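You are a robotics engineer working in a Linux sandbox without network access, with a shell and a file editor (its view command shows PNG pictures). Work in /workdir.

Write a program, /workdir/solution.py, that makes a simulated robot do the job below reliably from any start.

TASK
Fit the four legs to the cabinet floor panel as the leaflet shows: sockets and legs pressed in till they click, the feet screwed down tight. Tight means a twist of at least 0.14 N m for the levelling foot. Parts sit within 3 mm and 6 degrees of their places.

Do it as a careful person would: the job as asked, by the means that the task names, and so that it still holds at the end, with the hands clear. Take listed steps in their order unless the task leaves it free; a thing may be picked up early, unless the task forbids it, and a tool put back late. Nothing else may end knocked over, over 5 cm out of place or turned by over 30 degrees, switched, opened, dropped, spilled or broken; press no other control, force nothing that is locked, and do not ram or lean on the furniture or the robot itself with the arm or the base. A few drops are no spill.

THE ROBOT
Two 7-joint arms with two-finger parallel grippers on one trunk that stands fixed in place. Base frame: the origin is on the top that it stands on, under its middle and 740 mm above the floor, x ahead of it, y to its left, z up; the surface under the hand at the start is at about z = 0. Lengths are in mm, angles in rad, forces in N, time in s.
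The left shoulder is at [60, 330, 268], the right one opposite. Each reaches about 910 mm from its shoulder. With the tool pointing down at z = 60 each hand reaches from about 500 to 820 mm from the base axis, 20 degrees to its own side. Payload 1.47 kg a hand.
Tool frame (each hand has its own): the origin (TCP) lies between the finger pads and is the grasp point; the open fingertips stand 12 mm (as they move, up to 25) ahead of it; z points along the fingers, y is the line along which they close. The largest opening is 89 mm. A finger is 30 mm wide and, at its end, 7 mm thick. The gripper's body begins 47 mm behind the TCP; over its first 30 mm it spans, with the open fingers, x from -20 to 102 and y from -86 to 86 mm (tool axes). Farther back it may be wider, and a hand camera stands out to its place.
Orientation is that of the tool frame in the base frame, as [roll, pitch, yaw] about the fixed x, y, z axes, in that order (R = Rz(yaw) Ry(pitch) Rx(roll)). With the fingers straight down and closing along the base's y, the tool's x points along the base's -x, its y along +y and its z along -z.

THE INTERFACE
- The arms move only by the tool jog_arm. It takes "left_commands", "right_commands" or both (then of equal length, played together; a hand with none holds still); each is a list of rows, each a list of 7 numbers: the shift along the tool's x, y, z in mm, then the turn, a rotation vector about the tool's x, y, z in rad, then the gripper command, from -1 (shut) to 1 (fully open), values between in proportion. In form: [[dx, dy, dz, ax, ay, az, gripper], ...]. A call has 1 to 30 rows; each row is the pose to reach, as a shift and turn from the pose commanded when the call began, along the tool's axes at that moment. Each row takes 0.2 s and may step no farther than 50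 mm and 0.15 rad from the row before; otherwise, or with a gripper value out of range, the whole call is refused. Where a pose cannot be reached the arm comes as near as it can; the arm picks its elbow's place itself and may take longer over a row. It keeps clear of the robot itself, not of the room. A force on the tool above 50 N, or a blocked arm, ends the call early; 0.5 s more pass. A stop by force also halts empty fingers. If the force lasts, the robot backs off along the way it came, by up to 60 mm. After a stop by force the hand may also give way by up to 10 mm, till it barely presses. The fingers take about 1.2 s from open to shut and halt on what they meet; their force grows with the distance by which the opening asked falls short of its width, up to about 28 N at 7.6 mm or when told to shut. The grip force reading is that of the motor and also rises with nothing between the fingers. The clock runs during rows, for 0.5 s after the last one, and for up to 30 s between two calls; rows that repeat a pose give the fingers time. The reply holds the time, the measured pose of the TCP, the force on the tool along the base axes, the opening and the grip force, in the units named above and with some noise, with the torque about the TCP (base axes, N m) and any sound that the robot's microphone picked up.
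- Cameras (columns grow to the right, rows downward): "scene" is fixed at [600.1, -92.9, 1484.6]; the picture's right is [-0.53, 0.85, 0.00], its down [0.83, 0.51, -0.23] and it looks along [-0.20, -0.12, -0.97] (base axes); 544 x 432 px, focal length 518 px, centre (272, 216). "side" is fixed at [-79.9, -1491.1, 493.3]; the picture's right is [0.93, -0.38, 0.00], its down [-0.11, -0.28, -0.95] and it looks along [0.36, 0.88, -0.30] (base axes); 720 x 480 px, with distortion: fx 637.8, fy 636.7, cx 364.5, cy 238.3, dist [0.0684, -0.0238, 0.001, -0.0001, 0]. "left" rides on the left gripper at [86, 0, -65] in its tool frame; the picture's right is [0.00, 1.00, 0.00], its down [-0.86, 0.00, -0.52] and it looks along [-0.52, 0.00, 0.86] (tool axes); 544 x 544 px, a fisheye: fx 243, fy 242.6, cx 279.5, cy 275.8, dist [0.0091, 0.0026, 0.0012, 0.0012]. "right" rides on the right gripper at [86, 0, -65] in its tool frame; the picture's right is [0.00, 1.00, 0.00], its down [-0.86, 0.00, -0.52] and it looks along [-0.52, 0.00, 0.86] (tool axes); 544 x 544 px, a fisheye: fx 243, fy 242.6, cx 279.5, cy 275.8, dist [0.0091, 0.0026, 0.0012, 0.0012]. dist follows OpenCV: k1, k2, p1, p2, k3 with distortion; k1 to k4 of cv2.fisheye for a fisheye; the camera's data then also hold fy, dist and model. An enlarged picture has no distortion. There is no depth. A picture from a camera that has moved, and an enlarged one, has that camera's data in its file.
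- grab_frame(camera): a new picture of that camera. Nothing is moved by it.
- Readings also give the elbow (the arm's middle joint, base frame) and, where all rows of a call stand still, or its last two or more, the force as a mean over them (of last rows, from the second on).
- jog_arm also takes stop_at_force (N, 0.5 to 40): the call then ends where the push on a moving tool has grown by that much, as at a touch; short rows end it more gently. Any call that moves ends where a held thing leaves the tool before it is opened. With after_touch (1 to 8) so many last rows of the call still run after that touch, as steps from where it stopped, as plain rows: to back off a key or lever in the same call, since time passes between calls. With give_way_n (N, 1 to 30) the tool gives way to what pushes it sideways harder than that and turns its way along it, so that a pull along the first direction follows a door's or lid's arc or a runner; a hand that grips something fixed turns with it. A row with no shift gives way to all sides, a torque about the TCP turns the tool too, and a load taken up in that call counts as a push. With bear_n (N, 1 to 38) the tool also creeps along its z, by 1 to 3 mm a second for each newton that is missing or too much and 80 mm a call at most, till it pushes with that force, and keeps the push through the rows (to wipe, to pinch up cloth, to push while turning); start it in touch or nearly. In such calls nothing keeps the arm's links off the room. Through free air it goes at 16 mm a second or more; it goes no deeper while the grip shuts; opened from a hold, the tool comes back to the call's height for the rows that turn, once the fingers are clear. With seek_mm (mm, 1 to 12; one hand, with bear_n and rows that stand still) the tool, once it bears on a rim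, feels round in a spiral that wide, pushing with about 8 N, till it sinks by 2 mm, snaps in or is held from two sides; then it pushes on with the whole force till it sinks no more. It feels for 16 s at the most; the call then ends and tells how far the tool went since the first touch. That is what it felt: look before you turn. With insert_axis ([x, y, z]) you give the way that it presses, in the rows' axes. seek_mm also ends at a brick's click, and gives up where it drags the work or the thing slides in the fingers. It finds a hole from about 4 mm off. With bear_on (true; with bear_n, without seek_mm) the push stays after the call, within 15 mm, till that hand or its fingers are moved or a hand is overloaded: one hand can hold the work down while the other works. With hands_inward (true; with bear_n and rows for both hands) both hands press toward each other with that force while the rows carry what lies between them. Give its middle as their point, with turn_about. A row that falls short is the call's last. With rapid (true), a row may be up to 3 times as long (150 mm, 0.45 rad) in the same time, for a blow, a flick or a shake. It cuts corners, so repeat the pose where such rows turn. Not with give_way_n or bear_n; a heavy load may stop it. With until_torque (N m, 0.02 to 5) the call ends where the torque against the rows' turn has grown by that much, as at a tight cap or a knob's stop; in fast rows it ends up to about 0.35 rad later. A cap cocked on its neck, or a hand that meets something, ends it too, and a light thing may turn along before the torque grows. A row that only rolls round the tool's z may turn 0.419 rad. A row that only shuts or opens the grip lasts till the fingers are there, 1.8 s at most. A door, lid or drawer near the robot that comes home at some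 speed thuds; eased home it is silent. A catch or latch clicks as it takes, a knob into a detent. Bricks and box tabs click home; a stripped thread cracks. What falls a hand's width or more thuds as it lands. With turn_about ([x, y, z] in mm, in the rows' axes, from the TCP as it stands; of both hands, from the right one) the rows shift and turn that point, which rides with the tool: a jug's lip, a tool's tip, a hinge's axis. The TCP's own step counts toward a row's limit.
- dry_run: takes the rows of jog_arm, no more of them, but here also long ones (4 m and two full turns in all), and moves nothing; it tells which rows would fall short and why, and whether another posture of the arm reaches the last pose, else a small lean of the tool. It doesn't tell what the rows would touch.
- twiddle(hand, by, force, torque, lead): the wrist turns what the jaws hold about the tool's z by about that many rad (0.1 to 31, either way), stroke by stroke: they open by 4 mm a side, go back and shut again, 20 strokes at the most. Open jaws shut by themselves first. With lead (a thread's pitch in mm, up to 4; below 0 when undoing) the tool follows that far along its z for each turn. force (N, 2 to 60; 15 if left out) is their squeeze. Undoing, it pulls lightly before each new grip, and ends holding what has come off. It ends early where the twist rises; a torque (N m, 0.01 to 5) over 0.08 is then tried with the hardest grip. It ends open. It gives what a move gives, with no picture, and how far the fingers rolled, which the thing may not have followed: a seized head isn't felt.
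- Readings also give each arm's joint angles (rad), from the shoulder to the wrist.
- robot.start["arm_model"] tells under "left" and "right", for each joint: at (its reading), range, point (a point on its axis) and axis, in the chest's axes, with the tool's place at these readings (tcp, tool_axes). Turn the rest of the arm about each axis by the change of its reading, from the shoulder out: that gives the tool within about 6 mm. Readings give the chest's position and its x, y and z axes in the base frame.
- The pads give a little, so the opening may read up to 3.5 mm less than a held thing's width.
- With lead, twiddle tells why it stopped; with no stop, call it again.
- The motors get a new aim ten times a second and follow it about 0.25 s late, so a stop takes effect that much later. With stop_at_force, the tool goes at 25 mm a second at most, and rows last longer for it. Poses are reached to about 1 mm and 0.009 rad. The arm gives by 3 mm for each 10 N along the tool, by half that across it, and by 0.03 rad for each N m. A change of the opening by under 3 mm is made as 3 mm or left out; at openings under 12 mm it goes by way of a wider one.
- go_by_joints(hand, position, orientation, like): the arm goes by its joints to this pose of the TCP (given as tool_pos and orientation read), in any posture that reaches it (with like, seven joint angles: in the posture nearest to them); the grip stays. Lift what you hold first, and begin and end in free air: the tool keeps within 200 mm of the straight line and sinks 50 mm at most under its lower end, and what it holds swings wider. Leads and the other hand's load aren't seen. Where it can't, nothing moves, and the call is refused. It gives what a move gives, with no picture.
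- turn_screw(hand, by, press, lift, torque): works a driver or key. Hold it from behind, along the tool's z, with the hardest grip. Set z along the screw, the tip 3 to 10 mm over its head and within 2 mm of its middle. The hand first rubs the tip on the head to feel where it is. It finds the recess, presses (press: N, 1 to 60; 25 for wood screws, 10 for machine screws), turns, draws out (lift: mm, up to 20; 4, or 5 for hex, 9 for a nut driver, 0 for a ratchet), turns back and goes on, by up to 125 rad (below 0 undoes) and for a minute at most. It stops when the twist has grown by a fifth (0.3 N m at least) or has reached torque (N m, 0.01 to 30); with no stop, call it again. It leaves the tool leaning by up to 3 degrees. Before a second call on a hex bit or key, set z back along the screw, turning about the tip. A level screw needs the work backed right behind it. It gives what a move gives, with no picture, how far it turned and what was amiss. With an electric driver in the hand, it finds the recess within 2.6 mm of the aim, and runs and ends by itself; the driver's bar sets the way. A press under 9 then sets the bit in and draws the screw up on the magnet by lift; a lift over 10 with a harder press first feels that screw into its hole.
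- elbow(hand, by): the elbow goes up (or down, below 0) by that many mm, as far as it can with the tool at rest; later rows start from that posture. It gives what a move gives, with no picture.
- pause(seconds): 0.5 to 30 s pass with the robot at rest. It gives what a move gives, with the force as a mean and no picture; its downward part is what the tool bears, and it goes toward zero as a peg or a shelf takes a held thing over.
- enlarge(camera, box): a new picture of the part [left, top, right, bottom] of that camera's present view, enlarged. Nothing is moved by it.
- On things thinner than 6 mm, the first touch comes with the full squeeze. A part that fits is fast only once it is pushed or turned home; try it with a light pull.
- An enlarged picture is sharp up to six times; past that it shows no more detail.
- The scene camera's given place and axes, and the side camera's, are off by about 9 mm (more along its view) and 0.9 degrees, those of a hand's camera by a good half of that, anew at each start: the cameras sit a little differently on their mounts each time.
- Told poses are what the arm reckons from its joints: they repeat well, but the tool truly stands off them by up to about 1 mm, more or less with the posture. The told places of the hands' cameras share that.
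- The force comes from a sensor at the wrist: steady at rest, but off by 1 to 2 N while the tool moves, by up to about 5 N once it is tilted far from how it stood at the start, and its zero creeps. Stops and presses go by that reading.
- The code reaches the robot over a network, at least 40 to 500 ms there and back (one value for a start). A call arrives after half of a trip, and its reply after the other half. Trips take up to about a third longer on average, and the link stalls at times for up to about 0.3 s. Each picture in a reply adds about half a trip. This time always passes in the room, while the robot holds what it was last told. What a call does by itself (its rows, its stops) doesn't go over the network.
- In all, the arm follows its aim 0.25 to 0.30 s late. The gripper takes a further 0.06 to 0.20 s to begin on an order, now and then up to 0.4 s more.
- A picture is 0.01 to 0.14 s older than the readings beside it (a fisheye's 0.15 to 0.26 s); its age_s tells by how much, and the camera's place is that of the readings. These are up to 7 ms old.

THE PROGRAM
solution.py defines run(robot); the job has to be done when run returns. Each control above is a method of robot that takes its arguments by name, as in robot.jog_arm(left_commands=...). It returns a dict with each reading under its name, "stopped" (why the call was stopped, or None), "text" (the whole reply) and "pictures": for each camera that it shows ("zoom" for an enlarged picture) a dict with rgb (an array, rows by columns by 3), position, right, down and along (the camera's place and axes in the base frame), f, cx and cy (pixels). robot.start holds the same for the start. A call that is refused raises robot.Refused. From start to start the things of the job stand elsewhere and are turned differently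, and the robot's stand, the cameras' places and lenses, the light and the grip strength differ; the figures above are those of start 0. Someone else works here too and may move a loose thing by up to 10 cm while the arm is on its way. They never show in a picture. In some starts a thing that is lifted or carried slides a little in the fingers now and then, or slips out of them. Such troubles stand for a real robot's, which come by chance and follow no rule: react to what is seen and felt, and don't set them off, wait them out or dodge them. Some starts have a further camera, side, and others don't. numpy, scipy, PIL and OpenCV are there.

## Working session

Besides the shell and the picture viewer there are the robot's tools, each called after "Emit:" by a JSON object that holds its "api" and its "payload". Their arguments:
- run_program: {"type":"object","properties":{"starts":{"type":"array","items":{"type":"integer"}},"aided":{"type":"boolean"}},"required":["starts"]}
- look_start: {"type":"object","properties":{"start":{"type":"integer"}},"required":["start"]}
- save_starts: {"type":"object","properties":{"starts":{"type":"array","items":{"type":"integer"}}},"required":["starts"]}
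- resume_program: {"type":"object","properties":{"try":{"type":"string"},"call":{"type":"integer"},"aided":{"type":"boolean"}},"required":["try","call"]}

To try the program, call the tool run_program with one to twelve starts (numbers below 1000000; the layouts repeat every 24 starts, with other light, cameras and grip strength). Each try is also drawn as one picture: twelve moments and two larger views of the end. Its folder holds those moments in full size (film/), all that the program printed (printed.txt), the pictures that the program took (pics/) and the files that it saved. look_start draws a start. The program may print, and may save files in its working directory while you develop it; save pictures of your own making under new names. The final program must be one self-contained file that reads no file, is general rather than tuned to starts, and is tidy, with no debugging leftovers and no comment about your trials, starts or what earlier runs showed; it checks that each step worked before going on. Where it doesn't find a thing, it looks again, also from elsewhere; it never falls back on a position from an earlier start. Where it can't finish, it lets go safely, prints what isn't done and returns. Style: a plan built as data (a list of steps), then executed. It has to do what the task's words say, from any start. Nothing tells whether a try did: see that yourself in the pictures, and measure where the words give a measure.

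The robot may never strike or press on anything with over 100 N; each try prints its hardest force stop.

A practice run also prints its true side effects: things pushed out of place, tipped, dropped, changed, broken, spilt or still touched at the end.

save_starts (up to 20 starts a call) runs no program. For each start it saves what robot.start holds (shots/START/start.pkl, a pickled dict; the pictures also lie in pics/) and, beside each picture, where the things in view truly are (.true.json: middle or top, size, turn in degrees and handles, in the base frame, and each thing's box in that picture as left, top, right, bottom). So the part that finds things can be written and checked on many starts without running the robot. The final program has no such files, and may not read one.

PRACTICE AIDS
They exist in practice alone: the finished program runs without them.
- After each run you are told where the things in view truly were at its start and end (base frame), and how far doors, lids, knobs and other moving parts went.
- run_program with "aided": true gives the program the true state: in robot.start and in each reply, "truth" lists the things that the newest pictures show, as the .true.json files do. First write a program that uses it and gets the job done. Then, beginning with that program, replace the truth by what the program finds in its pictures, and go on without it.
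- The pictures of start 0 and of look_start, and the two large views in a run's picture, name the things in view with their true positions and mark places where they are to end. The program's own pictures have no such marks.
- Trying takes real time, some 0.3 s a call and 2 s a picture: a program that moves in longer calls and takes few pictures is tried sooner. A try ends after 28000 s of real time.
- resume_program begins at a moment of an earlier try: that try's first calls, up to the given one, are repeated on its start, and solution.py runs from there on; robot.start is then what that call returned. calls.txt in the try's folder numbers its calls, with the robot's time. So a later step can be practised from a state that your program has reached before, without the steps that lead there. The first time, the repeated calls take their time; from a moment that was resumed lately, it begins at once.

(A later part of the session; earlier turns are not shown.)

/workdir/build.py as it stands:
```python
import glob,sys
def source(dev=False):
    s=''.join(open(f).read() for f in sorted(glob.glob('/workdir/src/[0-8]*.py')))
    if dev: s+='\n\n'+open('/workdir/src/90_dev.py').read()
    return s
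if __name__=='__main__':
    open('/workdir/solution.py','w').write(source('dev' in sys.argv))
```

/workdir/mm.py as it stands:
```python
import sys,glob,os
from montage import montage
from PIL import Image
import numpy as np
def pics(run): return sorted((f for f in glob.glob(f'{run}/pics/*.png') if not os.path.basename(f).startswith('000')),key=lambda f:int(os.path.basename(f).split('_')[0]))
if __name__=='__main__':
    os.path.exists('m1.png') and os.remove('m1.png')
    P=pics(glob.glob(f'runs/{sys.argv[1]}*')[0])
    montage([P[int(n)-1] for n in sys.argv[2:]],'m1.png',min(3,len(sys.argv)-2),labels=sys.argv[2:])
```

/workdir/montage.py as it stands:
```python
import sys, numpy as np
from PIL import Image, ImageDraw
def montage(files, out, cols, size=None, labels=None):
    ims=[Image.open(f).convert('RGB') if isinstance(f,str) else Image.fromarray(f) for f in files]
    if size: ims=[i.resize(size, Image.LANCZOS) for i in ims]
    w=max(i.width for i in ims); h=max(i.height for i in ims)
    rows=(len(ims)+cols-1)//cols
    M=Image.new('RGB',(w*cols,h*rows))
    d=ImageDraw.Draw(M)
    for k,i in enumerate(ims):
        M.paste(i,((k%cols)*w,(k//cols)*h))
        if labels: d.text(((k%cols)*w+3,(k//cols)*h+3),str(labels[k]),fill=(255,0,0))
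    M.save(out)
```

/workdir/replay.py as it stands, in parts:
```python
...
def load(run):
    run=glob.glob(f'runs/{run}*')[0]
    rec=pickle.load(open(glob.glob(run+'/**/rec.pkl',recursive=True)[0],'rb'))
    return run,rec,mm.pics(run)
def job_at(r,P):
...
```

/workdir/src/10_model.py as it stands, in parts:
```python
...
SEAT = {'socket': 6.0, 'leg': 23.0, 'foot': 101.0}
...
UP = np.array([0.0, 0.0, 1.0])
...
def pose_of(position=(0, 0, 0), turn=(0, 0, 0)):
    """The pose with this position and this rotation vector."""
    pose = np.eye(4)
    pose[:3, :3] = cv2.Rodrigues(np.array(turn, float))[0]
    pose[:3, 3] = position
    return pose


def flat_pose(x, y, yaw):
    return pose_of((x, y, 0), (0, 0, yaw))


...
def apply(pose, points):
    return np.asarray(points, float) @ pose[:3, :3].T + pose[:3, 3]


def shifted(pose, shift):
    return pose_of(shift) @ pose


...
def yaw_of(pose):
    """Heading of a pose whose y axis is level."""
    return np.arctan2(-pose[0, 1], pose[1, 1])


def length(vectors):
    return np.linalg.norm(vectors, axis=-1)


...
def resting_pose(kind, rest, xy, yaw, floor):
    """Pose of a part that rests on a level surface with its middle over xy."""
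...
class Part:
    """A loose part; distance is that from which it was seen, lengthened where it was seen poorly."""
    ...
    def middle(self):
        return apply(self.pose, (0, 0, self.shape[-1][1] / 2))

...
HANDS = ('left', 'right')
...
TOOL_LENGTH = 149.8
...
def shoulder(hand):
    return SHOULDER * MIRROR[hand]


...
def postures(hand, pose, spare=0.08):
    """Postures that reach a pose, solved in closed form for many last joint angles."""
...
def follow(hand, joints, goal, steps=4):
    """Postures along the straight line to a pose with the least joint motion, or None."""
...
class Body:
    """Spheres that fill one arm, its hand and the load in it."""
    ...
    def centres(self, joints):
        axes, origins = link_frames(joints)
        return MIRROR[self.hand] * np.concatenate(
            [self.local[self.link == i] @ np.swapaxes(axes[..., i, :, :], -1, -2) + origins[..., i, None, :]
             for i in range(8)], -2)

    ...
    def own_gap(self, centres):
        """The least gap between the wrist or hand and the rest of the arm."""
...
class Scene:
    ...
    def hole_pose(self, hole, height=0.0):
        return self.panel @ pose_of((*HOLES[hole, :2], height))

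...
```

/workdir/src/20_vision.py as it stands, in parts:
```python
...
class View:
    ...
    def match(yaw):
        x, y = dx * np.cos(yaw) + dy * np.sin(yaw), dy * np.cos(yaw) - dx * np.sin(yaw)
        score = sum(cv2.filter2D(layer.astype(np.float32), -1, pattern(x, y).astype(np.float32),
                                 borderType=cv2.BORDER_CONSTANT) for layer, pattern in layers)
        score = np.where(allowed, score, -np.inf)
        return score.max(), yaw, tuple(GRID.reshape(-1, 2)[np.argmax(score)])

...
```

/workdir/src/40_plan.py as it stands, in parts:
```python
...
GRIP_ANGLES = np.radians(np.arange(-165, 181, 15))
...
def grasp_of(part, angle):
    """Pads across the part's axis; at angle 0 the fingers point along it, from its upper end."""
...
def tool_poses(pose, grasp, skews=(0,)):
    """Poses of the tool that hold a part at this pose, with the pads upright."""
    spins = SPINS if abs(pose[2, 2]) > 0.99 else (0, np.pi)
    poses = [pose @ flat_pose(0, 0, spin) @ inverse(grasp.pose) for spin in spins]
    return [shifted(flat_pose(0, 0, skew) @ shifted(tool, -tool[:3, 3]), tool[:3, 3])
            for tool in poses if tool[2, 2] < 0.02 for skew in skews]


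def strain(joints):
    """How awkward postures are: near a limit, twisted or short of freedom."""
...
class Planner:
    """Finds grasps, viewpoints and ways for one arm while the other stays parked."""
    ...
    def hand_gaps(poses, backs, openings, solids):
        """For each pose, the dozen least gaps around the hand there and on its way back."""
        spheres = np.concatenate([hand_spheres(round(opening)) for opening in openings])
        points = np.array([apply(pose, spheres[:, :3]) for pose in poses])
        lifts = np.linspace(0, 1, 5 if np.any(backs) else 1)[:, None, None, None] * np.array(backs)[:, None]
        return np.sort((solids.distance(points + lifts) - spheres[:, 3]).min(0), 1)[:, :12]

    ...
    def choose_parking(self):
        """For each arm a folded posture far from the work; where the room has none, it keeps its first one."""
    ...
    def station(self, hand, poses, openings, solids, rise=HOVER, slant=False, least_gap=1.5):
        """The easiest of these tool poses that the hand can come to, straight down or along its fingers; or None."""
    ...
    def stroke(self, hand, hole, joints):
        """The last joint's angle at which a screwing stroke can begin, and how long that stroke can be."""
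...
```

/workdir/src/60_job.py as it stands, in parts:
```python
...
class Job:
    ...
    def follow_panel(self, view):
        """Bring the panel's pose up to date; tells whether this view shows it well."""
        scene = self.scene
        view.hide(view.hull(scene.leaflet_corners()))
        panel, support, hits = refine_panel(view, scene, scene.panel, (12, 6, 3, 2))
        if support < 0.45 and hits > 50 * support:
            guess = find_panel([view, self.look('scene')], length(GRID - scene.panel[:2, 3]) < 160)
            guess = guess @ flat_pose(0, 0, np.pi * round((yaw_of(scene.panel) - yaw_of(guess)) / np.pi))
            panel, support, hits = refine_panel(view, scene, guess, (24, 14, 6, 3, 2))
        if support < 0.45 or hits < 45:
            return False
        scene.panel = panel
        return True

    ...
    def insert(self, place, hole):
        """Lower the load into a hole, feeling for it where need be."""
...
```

```bash
cd /workdir; cat > lg.sh <<'EOF'
#!/bin/bash
# lg.sh run from to
awk -v a="$2" -v b="$3" '{ if (match($0,/^  #[0-9]+ /)) n=substr($0,4,RLENGTH-4)+0; if (n>=a && n<=b) print }' runs/$1*/printed.txt | grep -v "refine_panel" | sed 's/ q\[[^]]*\] dq/ dq/; s/the force on the tool/F/' | cut -c1-${4:-200}
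EOF
chmod +x lg.sh; ./lg.sh 019_start12 125 146; echo; ./lg.sh 019_start15 62 82; echo; ./lg.sh 019_start20 96 140
```

```text
  #125 t219 jog r [ 582.8 -280.2  124.7] tilt15 w58.0 F[0.1, -0.3, 0.3] 
  #126 t221 jog r [ 582.5 -280.   124. ] tilt15 w88.8 F[0.1, -0.3, 0.1] 
  #128 pic 27 right
    seat_error (0.0s) 0.5 sup 0.91
    notice (0.4s) l0(297,86,-141)r791e7.2 l0(660,-454,-39)r372e1.2 l0(338,-543,-2)r1294e2.4 | loose fffflllls doubts 10
Done: press in socket 3
== press in socket 4 (call 128, real 166s)
    transfer (0.3s) right s0(110,95)r281e0.7 angle 0 open 62.0 cost 1.1 hole [311.6  -51.97] spot None
  #129 t226 go_ r [109.8  95.1 142.9] tilt0 w88.8 F[-0.1, -0.4, -0.3]  dq0.19 dp0.6
  #131 pic 28 right
    notice (0.2s) f0(152,13)r269e1.0 s0(110,95)r228e0.6 l0(305,86,-140)r285e1.3 l0(231,123,-130)r240e0.6 | loose fffflllls doubts 10
  #132 t229 jog r [109.7  95.3 102.6] tilt0 w62.0 F[-0.2, -0.3, 0.2] 
  #133 t233 jog r [110.7  95.7  44. ] tilt0 w62.0 F[0.0, -0.2, -0.2] {'stop_at_force': 6.0}
  #134 t235 jog r [110.7  95.5  43.8] tilt0 w0.0 F[0.0, -0.5, 0.0] 
  #135 t237 jog r [110.8  95.5  43.8] tilt0 w62.5 F[0.1, -0.3, -0.2] 
  #136 t238 jog r [110.2  95.  144.2] tilt0 w62.5 F[0.0, -0.4, -0.1] 
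press in socket 4: the fingers did not close on the socket
    transfer (0.2s) right s0(110,95)r228e65.6 angle 0 open 62.0 cost 1.0 hole [316.46 -48.49] spot None
  #137 t240 go_ r [109.5  96.1 142.7] tilt0 w62.5 F[-0.2, -0.5, 0.0]  dq0.22 dp1.2
  #138 t241 jog r [109.6  96.1 142.7] tilt0 w88.8 F[0.0, -0.5, -0.1] 
  #140 pic 29 right
    notice (0.2s) f0(152,13)r270e0.8 s0(144,151)r213e1.1 l0(305,86,-140)r286e1.0 l0(231,123,-130)r240e0.5 | loose fffflllls doubts 10
press in socket 4: the socket is not where it was
    transfer (0.3s) right s0(144,151)r213e1.1 angle 0 open 62.0 cost 1.1 hole [316.22 -48.47] spot None
  #141 t245 go_ r [143.8 151.3 141.9] tilt0 w88.8 F[0.0, -0.7, -0.4]  dq0.06 dp1.7
  #143 pic 30 right
    notice (0.3s) s0(144,150)r228e0.9 f0(152,13)r304e1.1 l0(305,85,-140)r292e1.1 l0(232,123,-130)r246e0.6 | loose fffflllls doubts 10
  #144 t248 jog r [144.4 150.6 103.5] tilt0 w62.0 F[0.3, -0.4, 0.2] 
  #145 t251 jog r [144.6 150.6  43.7] tilt0 w62.0 F[0.1, -0.6, 0.1] {'stop_at_force': 6.0}
  #146 t254 jog r [144.5 150.6  43.9] tilt0 w40.5 F[0.0, -0.8, 0.4] 

  #62 pic 18 right
    notice (0.7s) f0(905,-319)r262e0.8 f0(672,-605)r445e1.1 l0(763,-517,-42)r487e2.2 s0(643,-442)r509e1.3 | loose ffffllllssss doubts 1
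    visit (6.8s) [ 905. -318.   20.] True
Done: find the parts
== press in socket 1 (call 62, real 71s)
    transfer (0.3s) left s0(208,-112)r368e1.3 angle 0 open 62.0 cost 1.0 hole [ 456.37 -162.  ] spot None
  #63 t100 go_ r [ 419.5 -735.3  339.7] tilt10 w88.8 F[-0.1, 0.0, -0.3]  dq0.07 dp1.5
  #64 t103 go_ r [  28.5 -578.7  312.1] tilt0 w88.8 F[0.1, 0.0, -0.1]  dq0.05 dp1.5
  #65 t104 go_ l [310.  165.9 278.4] tilt11 w88.8 F[-0.1, 0.2, -0.2]  dq0.02 dp1.1
  #66 t107 go_ l [ 209.  -111.1  142.6] tilt0 w88.8 F[-0.1, 0.0, 0.2]  dq0.15 dp2.0
  #68 pic 19 left
    notice (0.7s) s0(208,-111)r222e2.3 s0(6,-205)r306e2.9 f0(163,5)r293e1.9 f0(60,91)r389e4.3 l0(290,-32,-96)r299e1.8 l0(174,186,1)r430e4.9 | loose ffffllllssss doubts 1
  #69 t112 jog l [ 207.3 -111.   103.6] tilt0 w62.0 F[0.4, 0.2, 0.0] 
  #70 t115 jog l [ 207.1 -111.3   43.7] tilt0 w62.0 F[0.2, 0.0, 0.1] {'stop_at_force': 6.0}
  #71 t117 jog l [ 207.1 -111.3   43.7] tilt0 w0.0 F[0.5, 0.0, 0.3] 
  #72 t119 jog l [ 207.2 -111.3   43.6] tilt0 w62.4 F[0.3, 0.1, 0.1] 
  #73 t120 jog l [ 206.9 -112.2  144.1] tilt0 w62.4 F[0.2, -0.4, 0.0] 
press in socket 1: the fingers did not close on the socket
    transfer (0.4s) right s0(599,-535)r406e0.4 angle 0 open 62.0 cost 1.1 hole [ 456.16 -161.98] spot None
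  #74 t123 go_ l [343.8 183.2 346.8] tilt13 w62.4 F[0.0, -0.2, 0.3]  dq0.02 dp1.5
  #75 t124 go_ l [306.1 281.2 312.4] tilt0 w62.4 F[0.6, 0.6, -0.1]  dq0.01 dp1.5
  #76 t127 go_ r [ 277.9 -694.   281.2] tilt1 w88.8 F[0.0, 0.0, -0.4]  dq0.02 dp1.3
  #77 t128 go_ r [ 598.4 -533.9  141.6] tilt0 w88.8 F[0.1, -0.3, -0.3]  dq0.01 dp2.1
  #79 pic 20 right
    notice (0.5s) f0(672,-604)r216e0.5 s0(599,-535)r225e0.2 s0(642,-441)r243e0.2 l0(764,-515,-42)r234e0.7 l0(485,-549,-48)r283e0.8 s0(245,-191)r1614e2.1 | loose ffffllllsssss doubts 1
  #80 t133 jog r [ 600.8 -535.2  103.9] tilt0 w62.0 F[0.4, 0.0, -0.1] 
  #81 t136 jog r [ 599.5 -534.5   43.4] tilt0 w62.0 F[0.2, 0.0, -0.4] {'stop_at_force': 6.0}
  #82 t139 jog r [ 599.6 -534.6   43.9] tilt0 w41.2 F[0.2, 0.0, -0.1] 

  #96 t146 go_ l [388.5 328.9 245.7] tilt8 w88.8 F[0.2, 0.6, -0.3]  dq0.00 dp1.9
  #97 t148 go_ l [325.7  87.3 199.5] tilt11 w88.8 F[0.4, -0.3, -0.2]  dq0.01 dp1.4
  #98 t149 go_ l [ 95.1 -52.2 145.3] tilt15 w88.8 F[0.0, -0.3, 0.1]  dq0.13 dp1.6
  #100 pic 23 left
    notice (0.3s) s0(91,-48)r214e1.8 l0(182,79,33)r272e1.6 l0(230,-76,65)r199e2.0 | loose ffffllllssss doubts 6
  #101 t152 jog l [ 95.9 -51.9 107.3] tilt15 w62.0 F[0.5, -0.6, 0.5] 
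  #102 t155 jog l [ 94.3 -52.7  46.6] tilt15 w62.0 F[-0.1, -0.6, 0.3] {'stop_at_force': 6.0}
  #103 t157 jog l [ 94.2 -52.2  47. ] tilt15 w41.9 F[0.0, -0.4, -0.3] 
  #104 t159 jog l [ 94.6 -52.7 146.6] tilt15 w41.9 F[0.3, -0.8, -0.2] 
  #105 t160 go_ l [305.8 -13.7 135.9] tilt15 w10.6 F[7.4, 4.8, -0.2]  dq0.43 dp220.2 heard=thud STOP stopped (left hand): the held thing left the tool
press in socket 2: a socket has slipped out of the left hand
  #107 t164 go_ l [ 404.9 -296.6  169. ] tilt40 w0.0 F[0.8, 0.2, -0.7]  dq0.01 dp1.8
  #108 t167 jog l [ 404.9 -296.5  169.2] tilt40 w88.4 F[1.0, 0.5, -1.0] 
  #110 pic 24 left
    notice (0.1s)  | loose ffffllllsss doubts 1
    visit (3.5s) [ 348. -393.   22.] True
  #111 t169 go_ l [ 370.9 -206.9  216.5] tilt24 w88.4 F[0.3, 0.6, -0.4]  dq0.04 dp1.1
  #112 t171 go_ l [299.1 -23.4 239. ] tilt0 w88.4 F[0.4, 0.1, -0.1]  dq0.11 dp1.2
  #114 pic 25 left
    notice (0.4s) f0(375,-28)r303e1.0 f0(406,-148)r327e2.3 s3(182,-34,161)r363e2.0 l0(181,76,32)r377e1.5 l0(237,-82,64)r342e1.6 | loose ffffllllssss doubts 2
    visit (3.1s) [291. -23.   0.] True
    transfer (0.2s) right s3(182,-34,161)r363e2.0 angle -15 open 62.0 cost 1.6 hole [467.8  130.35] spot None
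  #115 t176 go_ l [389.1 416.7 289.7] tilt2 w88.4 F[0.2, 0.1, -0.5]  dq0.02 dp2.6
  #116 t178 go_ l [ 78.5 577.8 312.4] tilt0 w88.4 F[0.2, 0.1, 0.1]  dq0.02 dp2.3
  #117 t181 go_ r [ 304.3 -160.8  231.4] tilt10 w88.8 F[0.1, 0.5, 0.1]  dq0.04 dp1.4
  #118 t183 go_ r [173.6 -31.2 147. ] tilt17 w88.8 F[0.4, 0.7, 0.4]  dq0.02 dp1.0
  #120 pic 26 right
    notice (0.4s) f0(372,-27)r282e1.7 f0(403,-147)r316e0.8 s3(180,-32,161)r249e1.0 l0(184,72,41)r322e5.8 l0(236,-81,64)r245e0.6 | loose ffffllllssss doubts 2
  #121 t186 jog r [171.8 -29.6 108.1] tilt17 w62.0 F[0.4, 0.5, 0.7] 
  #122 t189 jog r [171.9 -29.2  47.9] tilt17 w62.0 F[0.3, 0.5, 0.2] {'stop_at_force': 6.0}
  #123 t190 jog r [171.7 -28.9  47.6] tilt17 w40.3 F[0.4, 0.4, 0.8] 
  #124 t192 jog r [171.7 -28.7 148. ] tilt17 w7.6 F[0.3, 0.4, 0.4]  STOP stopped in row 5 (right hand): the held thing left the tool
press in socket 2: a socket has slipped out of the right hand
  #126 t194 go_ r [171.7 -28.7 147.9] tilt17 w0.0 F[0.4, 0.4, 0.3]  dq1.23 dp351.3 STOP stopped (right hand): the held thing left the tool
press in socket 2: the right arm stopped: stopped (right hand): the held thing left the tool; the commanded pose is now the measured one
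  #128 t199 go_ r [ 348.  -318.   239.3] tilt20 w0.0 F[0.2, 0.2, 0.2]  dq0.04 dp0.8
  #129 t201 jog r [ 348.1 -318.   239.1] tilt20 w88.8 F[0.3, 0.2, 0.3] 
  #131 pic 27 right
    notice (0.4s) f0(404,-147)r411e0.6 l0(234,-79,64)r462e2.4 f2(364,-27,-39)r1365e10.0 | loose ffffllllsss doubts 2
    visit (4.3s) [ 348. -393.   22.] True
  #132 t205 go_ r [178.1 -33.5 238.5] tilt0 w88.8 F[0.0, 0.4, 0.1]  dq0.06 dp1.8
  #134 pic 28 right
    notice (0.3s) f0(373,-28)r340e0.6 s0(170,-27)r328e0.4 l0(181,78,32)r355e1.3 f0(404,-147)r768e0.6 l0(236,-80,64)r314e0.6 | loose ffffllllssss doubts 2
    visit (3.3s) [172. -29.   0.] True
    transfer (0.1s) right s0(170,-27)r328e0.4 angle 0 open 62.0 cost 1.2 hole [467.88 131.31] spot None
  #135 t208 go_ r [170.9 -28.3 142.7] tilt0 w88.8 F[-0.1, -0.1, 0.7]  dq0.06 dp1.4
  #137 pic 29 right
    notice (0.4s) s0(170,-27)r235e0.4 f0(373,-27)r367e1.3 l0(181,78,32)r269e1.7 l0(236,-80,64)r218e0.5 | loose ffffllllssss doubts 2
  #138 t212 jog r [168.8 -27.2 103.3] tilt0 w62.0 F[0.4, 0.0, 0.1] 
  #139 t215 jog r [169.8 -26.9  43.7] tilt0 w62.0 F[0.3, 0.4, 0.0] {'stop_at_force': 6.0}
  #140 t217 jog r [169.9 -25.9  43.7] tilt0 w41.9 F[0.1, 0.3, 0.3] 
```

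```bash
cd /workdir; export OMP_NUM_THREADS=1 OPENBLAS_NUM_THREADS=1; cat > t_tmp.py <<'EOF'
from replay import *
run,rec,P=load('019_start15'); j,pic=job_at(rec[-1],P)
pl=Planner(j.scene,j.rig); pl.choose_parking(); print(pl.parking)
g=grasp_of(Part('foot',0,np.eye(4)),0.)
hole=1; print(j.scene.hole_pose(hole)[:3,3])
for hand in HANDS:
    solids=pl.solids(hand,skip_hole=hole)
    poses=tool_poses(j.scene.hole_pose(hole,SEAT['foot']),g)
    gaps=pl.hand_gaps(poses,np.array([82*UP]*len(poses)),(57,73),solids)[:,0]
    for p,gp in zip(poses,gaps):
        q=postures(hand,p)
        if len(q):
            a,h=Body(hand,73).gaps(solids,q); own=Body(hand,73).own_gap(Body(hand,73).centres(q))
            i=np.argmax(a); ok=[follow(hand,x,shifted(p,82*UP),3) is not None for x in q[a>9]]
            print(hand,f'{np.degrees(yaw_of(p)):.0f} handgap {gp:.0f} n {len(q)} armgap {a[i]:.0f} own {own[i]:.0f}',q[i],f'strain {strain(q[i]):.1f}',sum(ok),len(ok))
        else: print(hand,f'{np.degrees(yaw_of(p)):.0f} handgap {gp:.0f} none')
    st=pl.station(hand,poses,(57,73),solids,82); print(st and (st.cost,st.low,pl.stroke(hand,hole,st.low)))
EOF
python3 t_tmp.py
```

```text
{'left': array([ 0.1 , -0.8 ,  0.  ,  2.45,  0.  ,  1.49,  0.  ]), 'right': array([-1.7 , -0.8 ,  0.  ,  2.45,  0.  ,  1.49,  0.  ])}
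[ 179.09 -375.84    0.  ]
left 38 handgap -66 none
left 53 handgap -66 none
left 68 handgap -63 none
left 83 handgap -58 none
left 98 handgap -54 none
left 113 handgap -62 none
left 128 handgap -70 none
left 143 handgap -69 none
left 158 handgap -62 none
left 173 handgap -54 none
left -172 handgap -58 none
left -157 handgap -63 none
left -142 handgap -66 none
left -127 handgap -66 none
left -112 handgap -63 none
left -97 handgap -58 none
left -82 handgap -55 none
left -67 handgap -64 none
left -52 handgap -64 none
left -37 handgap -64 none
left -22 handgap -67 none
left -7 handgap -54 none
left 8 handgap -58 none
left 23 handgap -63 none
None
right 38 handgap 19 n 70 armgap 16 own 12 [ 1.62  0.85 -2.5   2.88 -2.6  -1.07 -2.  ] strain 2.9 35 38
right 53 handgap 11 n 70 armgap 2 own -2 [ 1.72  0.79 -2.54  2.87 -2.65 -1.03 -2.16] strain 2.9 0 0
right 68 handgap 7 n 61 armgap -4 own -8 [ 2.19  0.62 -2.79  2.83 -2.88 -0.92 -2.  ] strain 3.8 0 0
right 83 handgap 10 n 62 armgap 1 own -3 [ 1.61  0.86 -2.49  2.88 -2.59 -1.08 -2.8 ] strain 3.1 0 0
right 98 handgap 18 n 62 armgap 14 own 10 [ 1.15  1.26 -2.34  2.96 -2.37 -1.39  2.72] strain 3.3 31 34
right 113 handgap 30 n 63 armgap 31 own 27 [ 1.99  0.68 -2.67  2.84 -2.79 -0.95 -2.96] strain 3.8 31 34
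right 128 handgap 41 n 61 armgap 25 own 21 [ 1.19  1.22 -2.35  2.95 -2.39 -1.36  2.24] strain 3.0 30 33
right 143 handgap 50 n 66 armgap 19 own 15 [ 1.99  0.68 -2.67  2.84 -2.79 -0.95  2.8 ] strain 3.5 33 35
right 158 handgap 54 n 68 armgap 17 own 13 [ 2.1   0.64 -2.74  2.83 -2.84 -0.93  2.64] strain 3.6 33 36
right 173 handgap 51 n 66 armgap 19 own 15 [ 1.46  0.97 -2.43  2.9  -2.52 -1.15  1.76] strain 2.8 33 35
right -172 handgap 43 n 63 armgap 24 own 20 [ 1.12  1.29 -2.34  2.96 -2.36 -1.42  1.12] strain 3.1 31 34
right -157 handgap 32 n 63 armgap 32 own 28 [ 0.09 -0.59 -0.28  2.82  2.94 -0.9   2.72] strain 2.5 33 35
right -142 handgap 19 n 61 armgap 16 own 12 [ 1.01 -1.02 -0.73  2.91  2.48 -1.19 -2.96] strain 2.6 30 33
right -127 handgap 11 n 62 armgap 2 own -2 [ 0.04 -0.59 -0.25  2.82  2.96 -0.9   2.16] strain 2.4 0 0
right -112 handgap 7 n 63 armgap -4 own -8 [-1.07 -0.65  0.42  2.84 -2.83 -0.94  1.04] strain 2.1 0 0
right -97 handgap 10 n 67 armgap 1 own -3 [ 1.01  1.42 -2.32  2.98 -2.33 -1.53 -0.32] strain 3.5 0 0
right -82 handgap 18 n 68 armgap 14 own 10 [ 1.24  1.17 -2.36  2.94 -2.41 -1.31 -0.32] strain 2.9 34 36
right -67 handgap 30 n 70 armgap 23 own 19 [ 1.79  0.76 -2.57  2.86 -2.69 -1.01  0.  ] strain 3.0 32 36
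right -52 handgap 27 n 71 armgap 0 own -4 [ 1.14  1.28 -2.34  2.96 -2.37 -1.41 -0.96] strain 3.1 0 0
right -37 handgap 25 n 67 armgap -20 own -24 [ 0.57 -0.74 -0.54  2.86  2.71 -0.99  1.04] strain 2.0 0 0
right -22 handgap 25 n 68 armgap -30 own -34 [ 1.03  1.39 -2.32  2.98 -2.34 -1.51 -1.6 ] strain 3.4 0 0
right -7 handgap 25 n 70 armgap -23 own -27 [ 0.98  1.45 -2.32  2.99 -2.32 -1.56 -1.92] strain 3.6 0 0
right 8 handgap 26 n 69 armgap -3 own -7 [ 1.    1.43 -2.32  2.98 -2.33 -1.54 -2.16] strain 3.5 0 0
right 23 handgap 32 n 67 armgap 20 own 16 [ 1.23  1.17 -2.36  2.94 -2.41 -1.32 -2.16] strain 3.0 34 36
(np.float64(2.5349265791727116), array([ 0.71, -0.81, -0.61,  2.87,  2.64, -1.04, -1.44]), (np.float64(-2.0), np.float64(0.7)))
```

View /workdir/runs/019_start22/film.png

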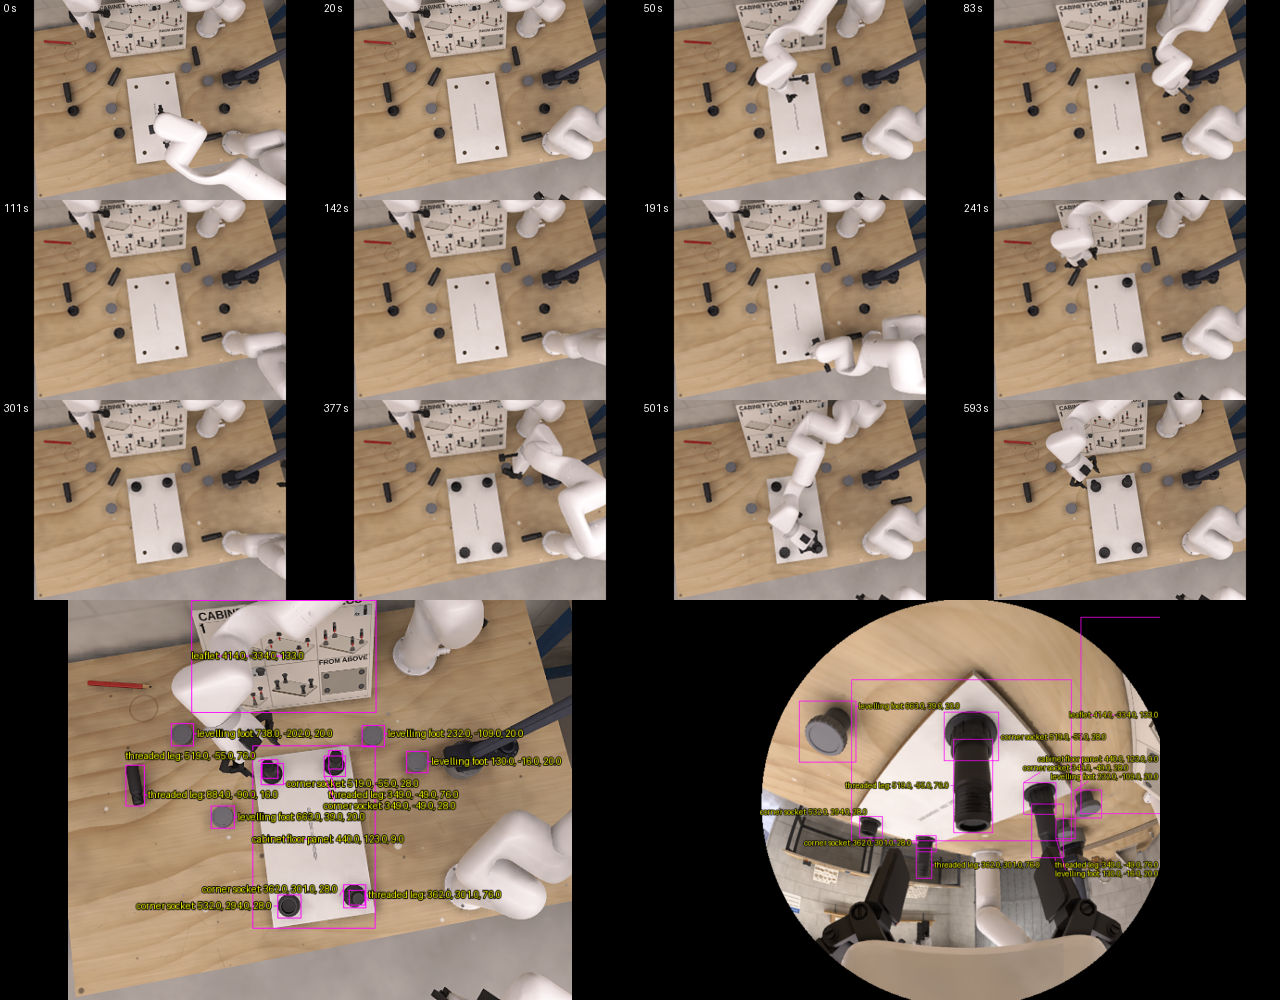

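```bash
cd /workdir; export OMP_NUM_THREADS=1 OPENBLAS_NUM_THREADS=1; cat > t_tmp.py <<'EOF'
from replay import *
run,rec,P=load('019_start22'); j,pic=job_at(rec[-1],P)
pl=Planner(j.scene,j.rig); pl.choose_parking(); print(pl.parking)
leg=[p for p in j.scene.loose if p.kind=='leg' and p.middle[0]>800][0]; print(leg.middle,np.degrees(yaw_of(leg.pose)))
hand='right'; solids=pl.solids(hand,skip_part=leg)
for angle in GRIP_ANGLES:
    g=grasp_of(leg,angle)
    for sk in (-0.8,-0.7,-0.35,0,0.35,0.7,0.8):
        for p in tool_poses(leg.pose,g,(sk,)):
            d=length(p[:3,3]-TOOL_LENGTH*p[:3,2]-shoulder(hand))
            if d<800:
                q=postures(hand,p); hg=pl.hand_gaps([p],[100*UP],(32.5,82.5),solids).min()
                a=Body(hand,82).gaps(solids,q)[0].max() if len(q) else -99
                print(f'{np.degrees(angle):.0f} skew {sk} wrist {d:.0f} n {len(q)} handgap {hg:.1f} armgap {a:.0f}')
EOF
python3 t_tmp.py; python3 - <<'EOF'
import sys; sys.path.insert(0,'/workdir')
import glob,json,numpy as np
rows=[]
for s in range(24):
    T={}
    for f in glob.glob(f'/workdir/shots/{s}/**/*.true.json',recursive=True):
        d=json.load(open(f)); d=d if isinstance(d,list) else d.get('things',d)
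        for t in d:
            if t['name'].split()[-1] in('leg','foot','socket'): T[(t['name'],tuple(t['centre']))]=t
    for t in T.values():
        c=np.array(t['centre'][:2]); r,sh=min((np.hypot(*(c-s_)),tuple(s_)) for s_ in (np.array([60,330]),np.array([60,-330])))
        if r>730: 
            az=np.degrees(np.arctan2(*(c-sh)[::-1])); rows.append((round(r),s,t['name'].split()[-1],c.tolist(),round(abs((t['yaw']-az+90)%180-90))))
for r in sorted(rows)[::-1]: print(r)
EOF
```

```text
{'left': array([-0.8 , -0.8 ,  0.  ,  2.45,  0.  ,  1.49,  0.  ]), 'right': array([0.29, 0.43, 0.04, 1.67, 0.46, 1.29, 0.97])}
[887.67 -88.79  16.3 ] 93.87020510822927
-165 skew -0.8 wrist 770 n 14 handgap -64.4 armgap -9
-165 skew -0.7 wrist 779 n 0 handgap -64.4 armgap -99
-150 skew -0.8 wrist 771 n 9 handgap -32.4 armgap -8
-150 skew -0.7 wrist 780 n 0 handgap -32.4 armgap -99
-135 skew -0.8 wrist 784 n 0 handgap 0.5 armgap -99
-135 skew -0.7 wrist 790 n 0 handgap 0.5 armgap -99
135 skew -0.8 wrist 784 n 0 handgap 5.0 armgap -99
135 skew -0.7 wrist 790 n 0 handgap 5.0 armgap -99
150 skew -0.8 wrist 771 n 7 handgap 4.8 armgap -9
150 skew -0.7 wrist 780 n 0 handgap 4.8 armgap -99
165 skew -0.8 wrist 770 n 15 handgap -10.2 armgap -9
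165 skew -0.7 wrist 779 n 0 handgap -10.2 armgap -99
180 skew -0.8 wrist 781 n 0 handgap -100.2 armgap -99
180 skew -0.8 wrist 779 n 0 handgap -43.2 armgap -99
180 skew -0.7 wrist 791 n 0 handgap -100.2 armgap -99
180 skew -0.7 wrist 788 n 0 handgap -43.2 armgap -99
(865, 22, 'socket', [865.0, 13.0], 16)
(858, 22, 'leg', [884.0, -90.0], 77)
(846, 15, 'foot', [906.0, -319.0], 37)
(787, 13, 'socket', [823.0, 521.0], 86)
(761, 20, 'leg', [817.0, 411.0], 63)
(748, 13, 'foot', [808.0, 307.0], 50)
(736, 12, 'socket', [792.0, -403.0], 80)
```

```bash
cd /workdir; export OMP_NUM_THREADS=1 OPENBLAS_NUM_THREADS=1; cat > t_tmp.py <<'EOF'
from replay import *
run,rec,P=load('019_start22'); j,pic=job_at(rec[-1],P)
pl=Planner(j.scene,j.rig); pl.choose_parking()
leg=[p for p in j.scene.loose if p.kind=='leg' and p.middle[0]>800][0]
leg.pose=resting_pose('leg',0,(884,-90),np.radians(93),0)
print(j.scene.leaflet[:3,3],np.degrees(yaw_of(j.scene.leaflet)))
for hand in HANDS:
  solids=pl.solids(hand,skip_part=leg)
  for over in (35,25,15):
    for tilt in (55,62,70,76):
      for az in (0,0.25):
        mid=apply(leg.pose,(0,0,38)); head=yaw_of(leg.pose)-np.pi/2+az
        p=pose_of(mid,(0,0,head))@pose_of(turn=(0,np.pi-np.radians(tilt),0))@flat_pose(0,0,np.pi)
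        if p[2,0]<0: p=p@flat_pose(0,0,np.pi)
        p=p@pose_of((16.3+15,0,over-24.5))
        d=length(p[:3,3]-TOOL_LENGTH*p[:3,2]-shoulder(hand))
        q=postures(hand,p); hg=pl.hand_gaps([p],[100*UP],(33,),solids).min()
        a=Body(hand,33).gaps(solids,q)[0].max() if len(q) else -99
        if d<790: print(hand,over,tilt,az,p[:3,3],p[:3,2],f'wrist {d:.0f} n {len(q)} handgap {hg:.1f} armgap {a:.0f}')
EOF
python3 t_tmp.py; ./lg.sh 019_start22 36 135 150 | grep -v "jog\|pic" | head -90
```

```text
[ 420. -340.    0.] 176.99999999999997
right 35 55 0 [ 911.28 -103.09   35.92] [ 0.82  0.04 -0.57] wrist 775 n 0 handgap 9.8 armgap -99
right 35 55 0.25 [910.11 -96.57  35.92] [ 0.78  0.24 -0.57] wrist 773 n 0 handgap 9.8 armgap -99
right 35 62 0 [ 908.69 -103.23   39.01] [ 0.88  0.05 -0.47] wrist 766 n 0 handgap 14.3 armgap -99
right 35 62 0.25 [907.64 -97.34  39.01] [ 0.84  0.26 -0.47] wrist 763 n 0 handgap 14.3 armgap -99
right 35 70 0 [ 905.3  -103.4    42.12] [ 0.94  0.05 -0.34] wrist 758 n 25 handgap 15.7 armgap 3
right 35 70 0.25 [904.4  -98.35  42.12] [ 0.9   0.28 -0.34] wrist 755 n 0 handgap 15.7 armgap -99
right 35 76 0 [ 902.49 -103.55   44.13] [ 0.97  0.05 -0.24] wrist 755 n 42 handgap 6.5 armgap 3
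right 35 76 0.25 [901.71 -99.19  44.13] [ 0.93  0.29 -0.24] wrist 751 n 0 handgap 6.5 armgap -99
right 25 55 0 [ 903.1  -103.52   41.65] [ 0.82  0.04 -0.57] wrist 766 n 24 handgap 15.6 armgap 9
right 25 55 0.25 [902.29 -99.01  41.65] [ 0.78  0.24 -0.57] wrist 764 n 23 handgap 15.6 armgap 4
right 25 62 0 [ 899.87 -103.69   43.7 ] [ 0.88  0.05 -0.47] wrist 757 n 43 handgap 19.0 armgap 14
right 25 62 0.25 [899.21 -99.97  43.7 ] [ 0.84  0.26 -0.47] wrist 754 n 30 handgap 19.0 armgap 11
right 25 70 0 [ 895.92 -103.9    45.54] [ 0.94  0.05 -0.34] wrist 749 n 64 handgap 19.2 armgap 16
right 25 70 0.25 [ 895.43 -101.15   45.54] [ 0.9   0.28 -0.34] wrist 745 n 54 handgap 19.2 armgap 11
right 25 76 0 [ 892.81 -104.06   46.55] [ 0.97  0.05 -0.24] wrist 745 n 76 handgap 8.9 armgap 12
right 25 76 0.25 [ 892.45 -102.08   46.55] [ 0.93  0.29 -0.24] wrist 741 n 42 handgap 8.9 armgap -33
right 15 55 0 [ 894.92 -103.95   47.39] [ 0.82  0.04 -0.57] wrist 758 n 38 handgap 21.3 armgap 21
right 15 55 0.25 [ 894.47 -101.45   47.39] [ 0.78  0.24 -0.57] wrist 755 n 31 handgap 21.3 armgap 20
right 15 62 0 [ 891.06 -104.15   48.4 ] [ 0.88  0.05 -0.47] wrist 748 n 62 handgap 23.7 armgap 22
right 15 62 0.25 [ 890.78 -102.6    48.4 ] [ 0.84  0.26 -0.47] wrist 744 n 64 handgap 23.7 armgap 24
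right 15 70 0 [ 886.53 -104.39   48.96] [ 0.94  0.05 -0.34] wrist 739 n 90 handgap 22.6 armgap 24
right 15 70 0.25 [ 886.46 -103.95   48.96] [ 0.9   0.28 -0.34] wrist 736 n 120 handgap 22.6 armgap 15
right 15 76 0 [ 883.12 -104.57   48.97] [ 0.97  0.05 -0.24] wrist 735 n 94 handgap 11.3 armgap 21
right 15 76 0.25 [ 883.19 -104.97   48.97] [ 0.93  0.29 -0.24] wrist 731 n 80 handgap 11.3 armgap -5
  #36 t54 go_ r [388.1  22.4 177.3] tilt15 w88.8 F[-0.9, 0.0, 0.2]  dq0.01 dp1.4
  #37 t58 go_ r [342.5  56.5 218.8] tilt20 w88.8 F[-0.8, 0.5, -0.8]  dq0.01 dp1.5
  #40 t62 go_ r [189.5   8.2 207.6] tilt26 w88.8 F[-1.1, 0.5, -0.5]  dq0.07 dp0.5
  #41 t64 go_ r [ 100.8 -103.4  163.5] tilt47 w88.8 F[-2.3, 1.2, -1.8]  dq0.01 dp1.1
  #42 t66 go_ r [296.4   7.  189.3] tilt20 w88.8 F[0.0, 0.7, -1.1]  dq0.02 dp0.8
  #45 t70 go_ r [343.4 -86.6 259.4] tilt20 w88.8 F[0.6, -0.2, 0.9]  dq0.07 dp1.1
    calibrate (0.3s) 4 views mount [-3.36 -4.66 -0.95] [ 0.28 -0.19  0.12] panel(440.0,123.7,88.0) sup 0.83 hits 1024
Done: calibrate the right camera
== find the parts (call 47, real 46s)
    notice (1.8s) f0(234,-108)r381e2.0 f0(664,41)r469e2.2 f0(132,-17)r449e2.1 f0(741,-200)r550e3.2 s0(645,174)r492e1.6 s0(73,143)r481e2.7 l0(171,278,-
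    notice (2.7s) s0(646,175)r442e2.7 s0(72,144)r430e1.9 f0(233,-109)r324e1.2 f0(131,-17)r363e1.1 f0(665,41)r506e3.1 l0(164,-171,-90)r512e1.0 l0(627,-
    notice (2.3s) f0(234,-109)r353e1.7 f0(665,40)r435e2.6 f0(131,-17)r390e1.5 s0(646,173)r450e1.8 l0(172,278,-176)r487e1.0 l0(164,-172,-90)r404e1.6 l0
    notice (1.3s) f0(234,-108)r302e2.2 f0(132,-16)r451e1.9 f0(665,41)r492e2.7 l0(165,-171,-90)r352e2.0 l0(626,-132,-126)r698e2.5 | loose fffflllsss do
    notice (1.7s) s0(644,173)r337e1.0 f0(663,40)r384e1.3 s0(70,145)r479e1.0 f0(738,-201)r566e1.5 f0(231,-108)r509e1.5 l0(169,279,-176)r732e2.8 f0(128,
    notice (1.3s) s0(70,145)r502e1.0 f0(129,-16)r546e1.2 f0(196,-119)r945e37.1 s0(205,273)r979e33.8!! s2(637,169,-4)r879e8.6 | loose ffffllllsss doubt
    notice (0.8s) f0(663,39)r406e0.5 s0(71,144)r484e0.8 s0(644,172)r417e0.9 s0(865,14)r550e1.0 l0(884,-91,-82)r908e0.7 l0(624,-133,-126)r419e0.4 l0(16
    notice (0.5s) s0(644,172)r341e0.6 f0(738,-202)r516e0.2 f0(232,-109)r896e0.2 l0(170,274,-171)r717e4.9 l0(624,-133,-126)r418e0.6 | loose ffffllllsss
    notice (1.0s) f0(130,-15)r568e0.9 s0(71,145)r536e0.5 f0(662,40)r544e2.0 f0(231,-108)r587e1.3 s0(644,173)r491e1.6 s0(862,16)r677e3.9 l0(170,279,-17
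    notice (0.4s) f0(662,40)r472e1.4 s0(644,173)r436e1.2 f0(130,-15)r602e1.1 f0(232,-108)r591e1.5 s0(71,146)r601e1.2 l0(624,-132,-126)r548e1.3 l0(170,
    notice (1.1s) f0(663,39)r479e0.5 f0(131,-16)r522e0.9 s0(645,172)r469e0.5 s0(72,144)r544e1.2 s3(857,16,155)r843e9.0 l0(171,279,-177)r515e1.0 | loos
    notice (1.0s) f0(232,-108)r515e1.0 f0(663,39)r547e0.1 s0(645,172)r514e0.5 s0(865,13)r696e0.4 f0(738,-203)r697e0.7 l0(171,279,-177)r453e1.3 l0(625,
    notice (0.7s) f0(737,-203)r347e1.0 f0(661,37)r471e2.6 s0(861,11)r522e4.5 l0(624,-132,-126)r347e1.0 | loose ffffllllssss doubts 4
    notice (0.8s) s0(644,172)r459e1.0 f0(739,-203)r658e1.1 f0(663,39)r499e0.2 f0(232,-108)r607e0.9 s0(864,14)r655e0.8 l0(170,280,-177)r539e1.8 l0(625,
  #48 t83 go_ r [109.7  45.4 150.8] tilt32 w88.8 F[-0.8, -0.8, 2.6]  dq0.03 dp1.3
  #49 t84 go_ r [ 40.1  92.4 140.9] tilt39 w88.8 F[-0.8, -1.0, 3.2]  dq0.03 dp1.0
  #50 t86 go_ r [156.8 147.6 161.9] tilt51 w88.8 F[-0.2, -1.1, 4.0]  dq0.03 dp1.1
  #51 t88 go_ r [596.5 112.  247.5] tilt55 w88.8 F[0.6, -0.8, 3.3]  dq0.01 dp1.5
  #52 t90 go_ r [811.1 -86.4 169.6] tilt20 w88.8 F[-0.2, 1.0, -0.8]  dq0.04 dp2.0
    notice (0.3s) s0(865,13)r278e0.4 s0(647,168)r428e4.2 l0(625,-133,-126)r360e1.3 l0(885,-90,94)r260e0.9 | loose ffffllllssss doubts 4
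    visit (12.7s) [883. -88.  16.] True
find the parts: the right arm finds no clear way
  #55 t98 go_ r [ 666.2 -329.4  215.3] tilt0 w88.8 F[0.1, 0.5, 0.0]  dq0.01 dp1.3
  #56 t100 go_ l [226.5 198.1 393.2] tilt7 w88.8 F[0.1, 0.1, -0.1]  dq0.00 dp1.3
  #57 t103 go_ l [-97.6 163.  414.9] tilt9 w88.8 F[0.2, 0.0, -0.1]  dq0.24 dp2.0
  #58 t104 go_ l [-173.8   95.2  268.4] tilt45 w88.8 F[0.0, -0.4, -0.3]  dq0.02 dp1.5
  #59 t106 go_ l [-179.7   47.7  168.8] tilt20 w88.8 F[0.1, 0.2, -0.2]  dq0.05 dp1.4
    notice (0.2s) s0(70,147)r345e1.8 l0(170,271,1)r995e8.8 s0(-119,13)r549e0.9 | loose ffffllllssss doubts 4
    visit (8.8s) [-118.   12.   22.] True
  #62 go_by_joints REFUSED go_by_joints was refused: it found no way there; nothing moved {'hand': 'left', 'position': [-169.14794473640092, 254.07435
  #63 t111 go_ l [-208.    46.1  447.3] tilt55 w88.8 F[0.1, -0.5, -0.3]  dq0.06 dp0.7
  #64 go_by_joints REFUSED go_by_joints was refused: it found no way there; nothing moved {'hand': 'left', 'position': [-169.14794473640092, 254.07435
  #65 t112 go_ l [-202.4  125.5  585.9] tilt74 w88.8 F[0.3, 0.0, 0.0]  dq0.05 dp0.7
  #66 t113 go_ l [-169.6  254.8  697.8] tilt90 w88.8 F[0.2, 0.4, -0.2]  dq0.06 dp1.0
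  #67 t116 go_ l [ 69.9 100.5 531. ] tilt61 w88.8 F[0.6, -0.4, -0.6]  dq0.05 dp1.2
  #68 t117 go_ l [222.4 230.1 341.8] tilt35 w88.8 F[0.6, 0.7, -0.5]  dq0.01 dp1.4
  #69 t120 go_ l [   0.7 -254.4  525.6] tilt49 w88.8 F[-0.3, -0.5, -0.3]  dq0.06 dp1.0
  #70 t122 go_ l [-143.  -313.9  169. ] tilt20 w88.8 F[0.0, 0.3, -0.4]  dq0.02 dp1.1
    notice (0.3s) l0(163,-169,-91)r397e1.9 s0(-120,14)r452e2.5 f0(128,-14)r608e3.0 | loose ffffllllssss doubts 4
    visit (9.7s) [ -80. -350.    0.] True
Done: find the parts
== press in socket 1 (call 72, real 97s)
    transfer (1.0s) left s0(-120,14)r452e2.5 angle -45 open 54.0 cost 3.4 hole [364.36 296.23] spot None
  #73 t128 go_ l [-124.9 -157.6  408. ] tilt8 w88.8 F[0.2, 0.1, 0.1]  dq0.06 dp1.2
  #74 t129 go_ l [ 57.8 -60.9 375.9] tilt32 w88.8 F[1.0, 1.0, -0.3]  dq0.03 dp1.5
  #75 t131 go_ l [170.1  70.6 421. ] tilt65 w88.8 F[1.0, 1.6, 0.0]  dq0.05 dp0.9
  #76 t133 go_ l [340.3 -66.9 402.9] tilt13 w88.8 F[0.1, 0.4, 0.2]  dq0.01 dp0.4
  #77 t134 go_ l [598.2 -60.6 571.3] tilt41 w88.8 F[0.5, -0.5, 0.0]  dq0.05 dp1.7
  #78 t136 go_ l [570.7  64.5 936.5] tilt103 w88.8 F[1.0, 0.6, -0.3]  dq0.07 dp1.0
  #79 t138 go_ l [ -11.2  -77.5 1046. ] tilt117 w88.8 F[-0.2, 1.2, 0.2]  dq0.05 dp2.1
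  #80 t139 go_ l [-394.3  337.9 1015.2] tilt123 w88.8 F[-0.8, 2.8, 0.4]  dq0.09 dp2.9
  #81 t142 go_ l [-438.6   25.8  733.5] tilt73 w88.8 F[-1.2, 1.1, 0.6]  dq0.02 dp0.6
  #82 t143 go_ l [-349.9  -54.6  420.2] tilt52 w88.8 F[-0.5, -0.2, 0.3]  dq0.04 dp0.7
  #83 t146 go_ l [-210.4   65.3  139.4] tilt45 w88.8 F[0.4, -0.6, -0.3]  dq0.01 dp0.9
    notice (0.2s) s0(66,146)r392e4.8 l0(169,279,-175)r892e3.5 s0(-120,14)r532e2.7 | loose ffffllllssss doubts 4
  #86 t151 go_ l [-183.7   50.   179.4] tilt20 w88.8 F[0.3, 0.0, -0.4]  dq0.05 dp1.5
    notice (0.3s) s0(71,147)r353e1.7 l0(170,271,2)r689e8.3 s0(-118,13)r538e0.6 | loose ffffllllssss doubts 4
    visit (3.2s) [-120.   14.   22.] True
press in socket 1: the socket is not clearly seen
    transfer (0.1s) left s0(644,173)r337e1.0 angle 0 open 62.0 cost 1.4 hole [351.5  297.68] spot None
  #89 t156 go_ l [-367.7  137.1  457.9] tilt59 w88.8 F[-1.2, 0.6, 0.4]  dq0.05 dp1.8
  #90 t161 go_ l [-290.   475.8  735.8] tilt107 w88.8 F[-1.1, 2.3, 0.9]  dq2.69 dp0.6
  #91 t164 go_ l [-266.4  157.   982.9] tilt127 w88.8 F[-0.7, 2.3, 0.3]  dq0.01 dp0.5
  #92 t167 go_ l [ 141.1    6.9 1001.1] tilt106 w88.8 F[0.5, 0.4, -0.1]  dq0.04 dp0.9
  #93 t168 go_ l [587.   -4.7 629.2] tilt55 w88.8 F[0.9, -0.5, -0.5]  dq0.04 dp0.4
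  #94 t170 go_ l [644.8 171.5 144. ] tilt0 w88.8 F[-0.1, 0.2, 0.1]  dq0.02 dp1.5
    notice (0.5s) s0(644,172)r222e0.9 f0(662,39)r301e0.5 f0(738,-203)r515e1.4 f0(229,-111)r1130e4.1 f0(126,-18)r870e4.6 l0(623,-135,-126)r456e2.4 s0(8
  #101 t184 go_ l [350.9 298.7 115.9] tilt0 w42.4 F[0.1, 0.1, -0.1]  dq0.03 dp1.3
    refine_hold (0.0s) end [ 0.42  0.   43.2 ] d [-0.45  0.45 -0.94] tilt -0.4 sup 0.97 hits 31
    seat_error (0.0s) 0.7 sup 0.94
    notice (0.4s) s0(70,145)r452e1.5 f0(128,-17)r566e2.4 l0(170,279,-176)r272e2.3 l0(625,-133,-124)r639e0.6 | loose ffffllllsss doubts 5
Done: press in socket 1
== press in socket 2 (call 113, real 146s)
    transfer (0.5s) right s0(70,147)r345e1.8 angle -15 open 62.0 cost 1.6 hole [347.26 -48.36] spot None
  #114 t204 go_ l [233.1 510.1 312.8] tilt0 w88.8 F[-0.1, 0.2, 0.0]  dq0.01 dp1.5
  #115 t205 go_ r [471.   33.2 159.1] tilt10 w88.8 F[0.3, 0.1, 0.7]  dq0.01 dp2.1
  #116 t208 go_ r [ 74.7 142.7 145.9] tilt15 w88.8 F[0.2, -0.3, 1.4]  dq0.06 dp1.9
    notice (0.2s) s0(71,146)r214e1.4 l0(173,281,10)r336e2.6 | loose ffffllllsss doubts 5
  #123 t221 go_ r [351.4 -44.5 119. ] tilt15 w41.3 F[-0.7, 0.1, 0.3]  dq0.00 dp0.9
    refine_hold (0.0s) end [ 6.93  0.   46.79] d [-0.93  0.62 -0.21] tilt 0.6 sup 0.90 hits 32
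    seat_error (0.0s) 0.2 sup 0.90
```

```bash
cd /workdir; ./lg.sh 019_start22 59 90 150 | grep "pic"; python3 mm.py 019_start22 15 17 18
```

```text
  #61 pic 15 left
  #72 pic 16 left
  #85 pic 17 left
  #88 pic 18 left
```

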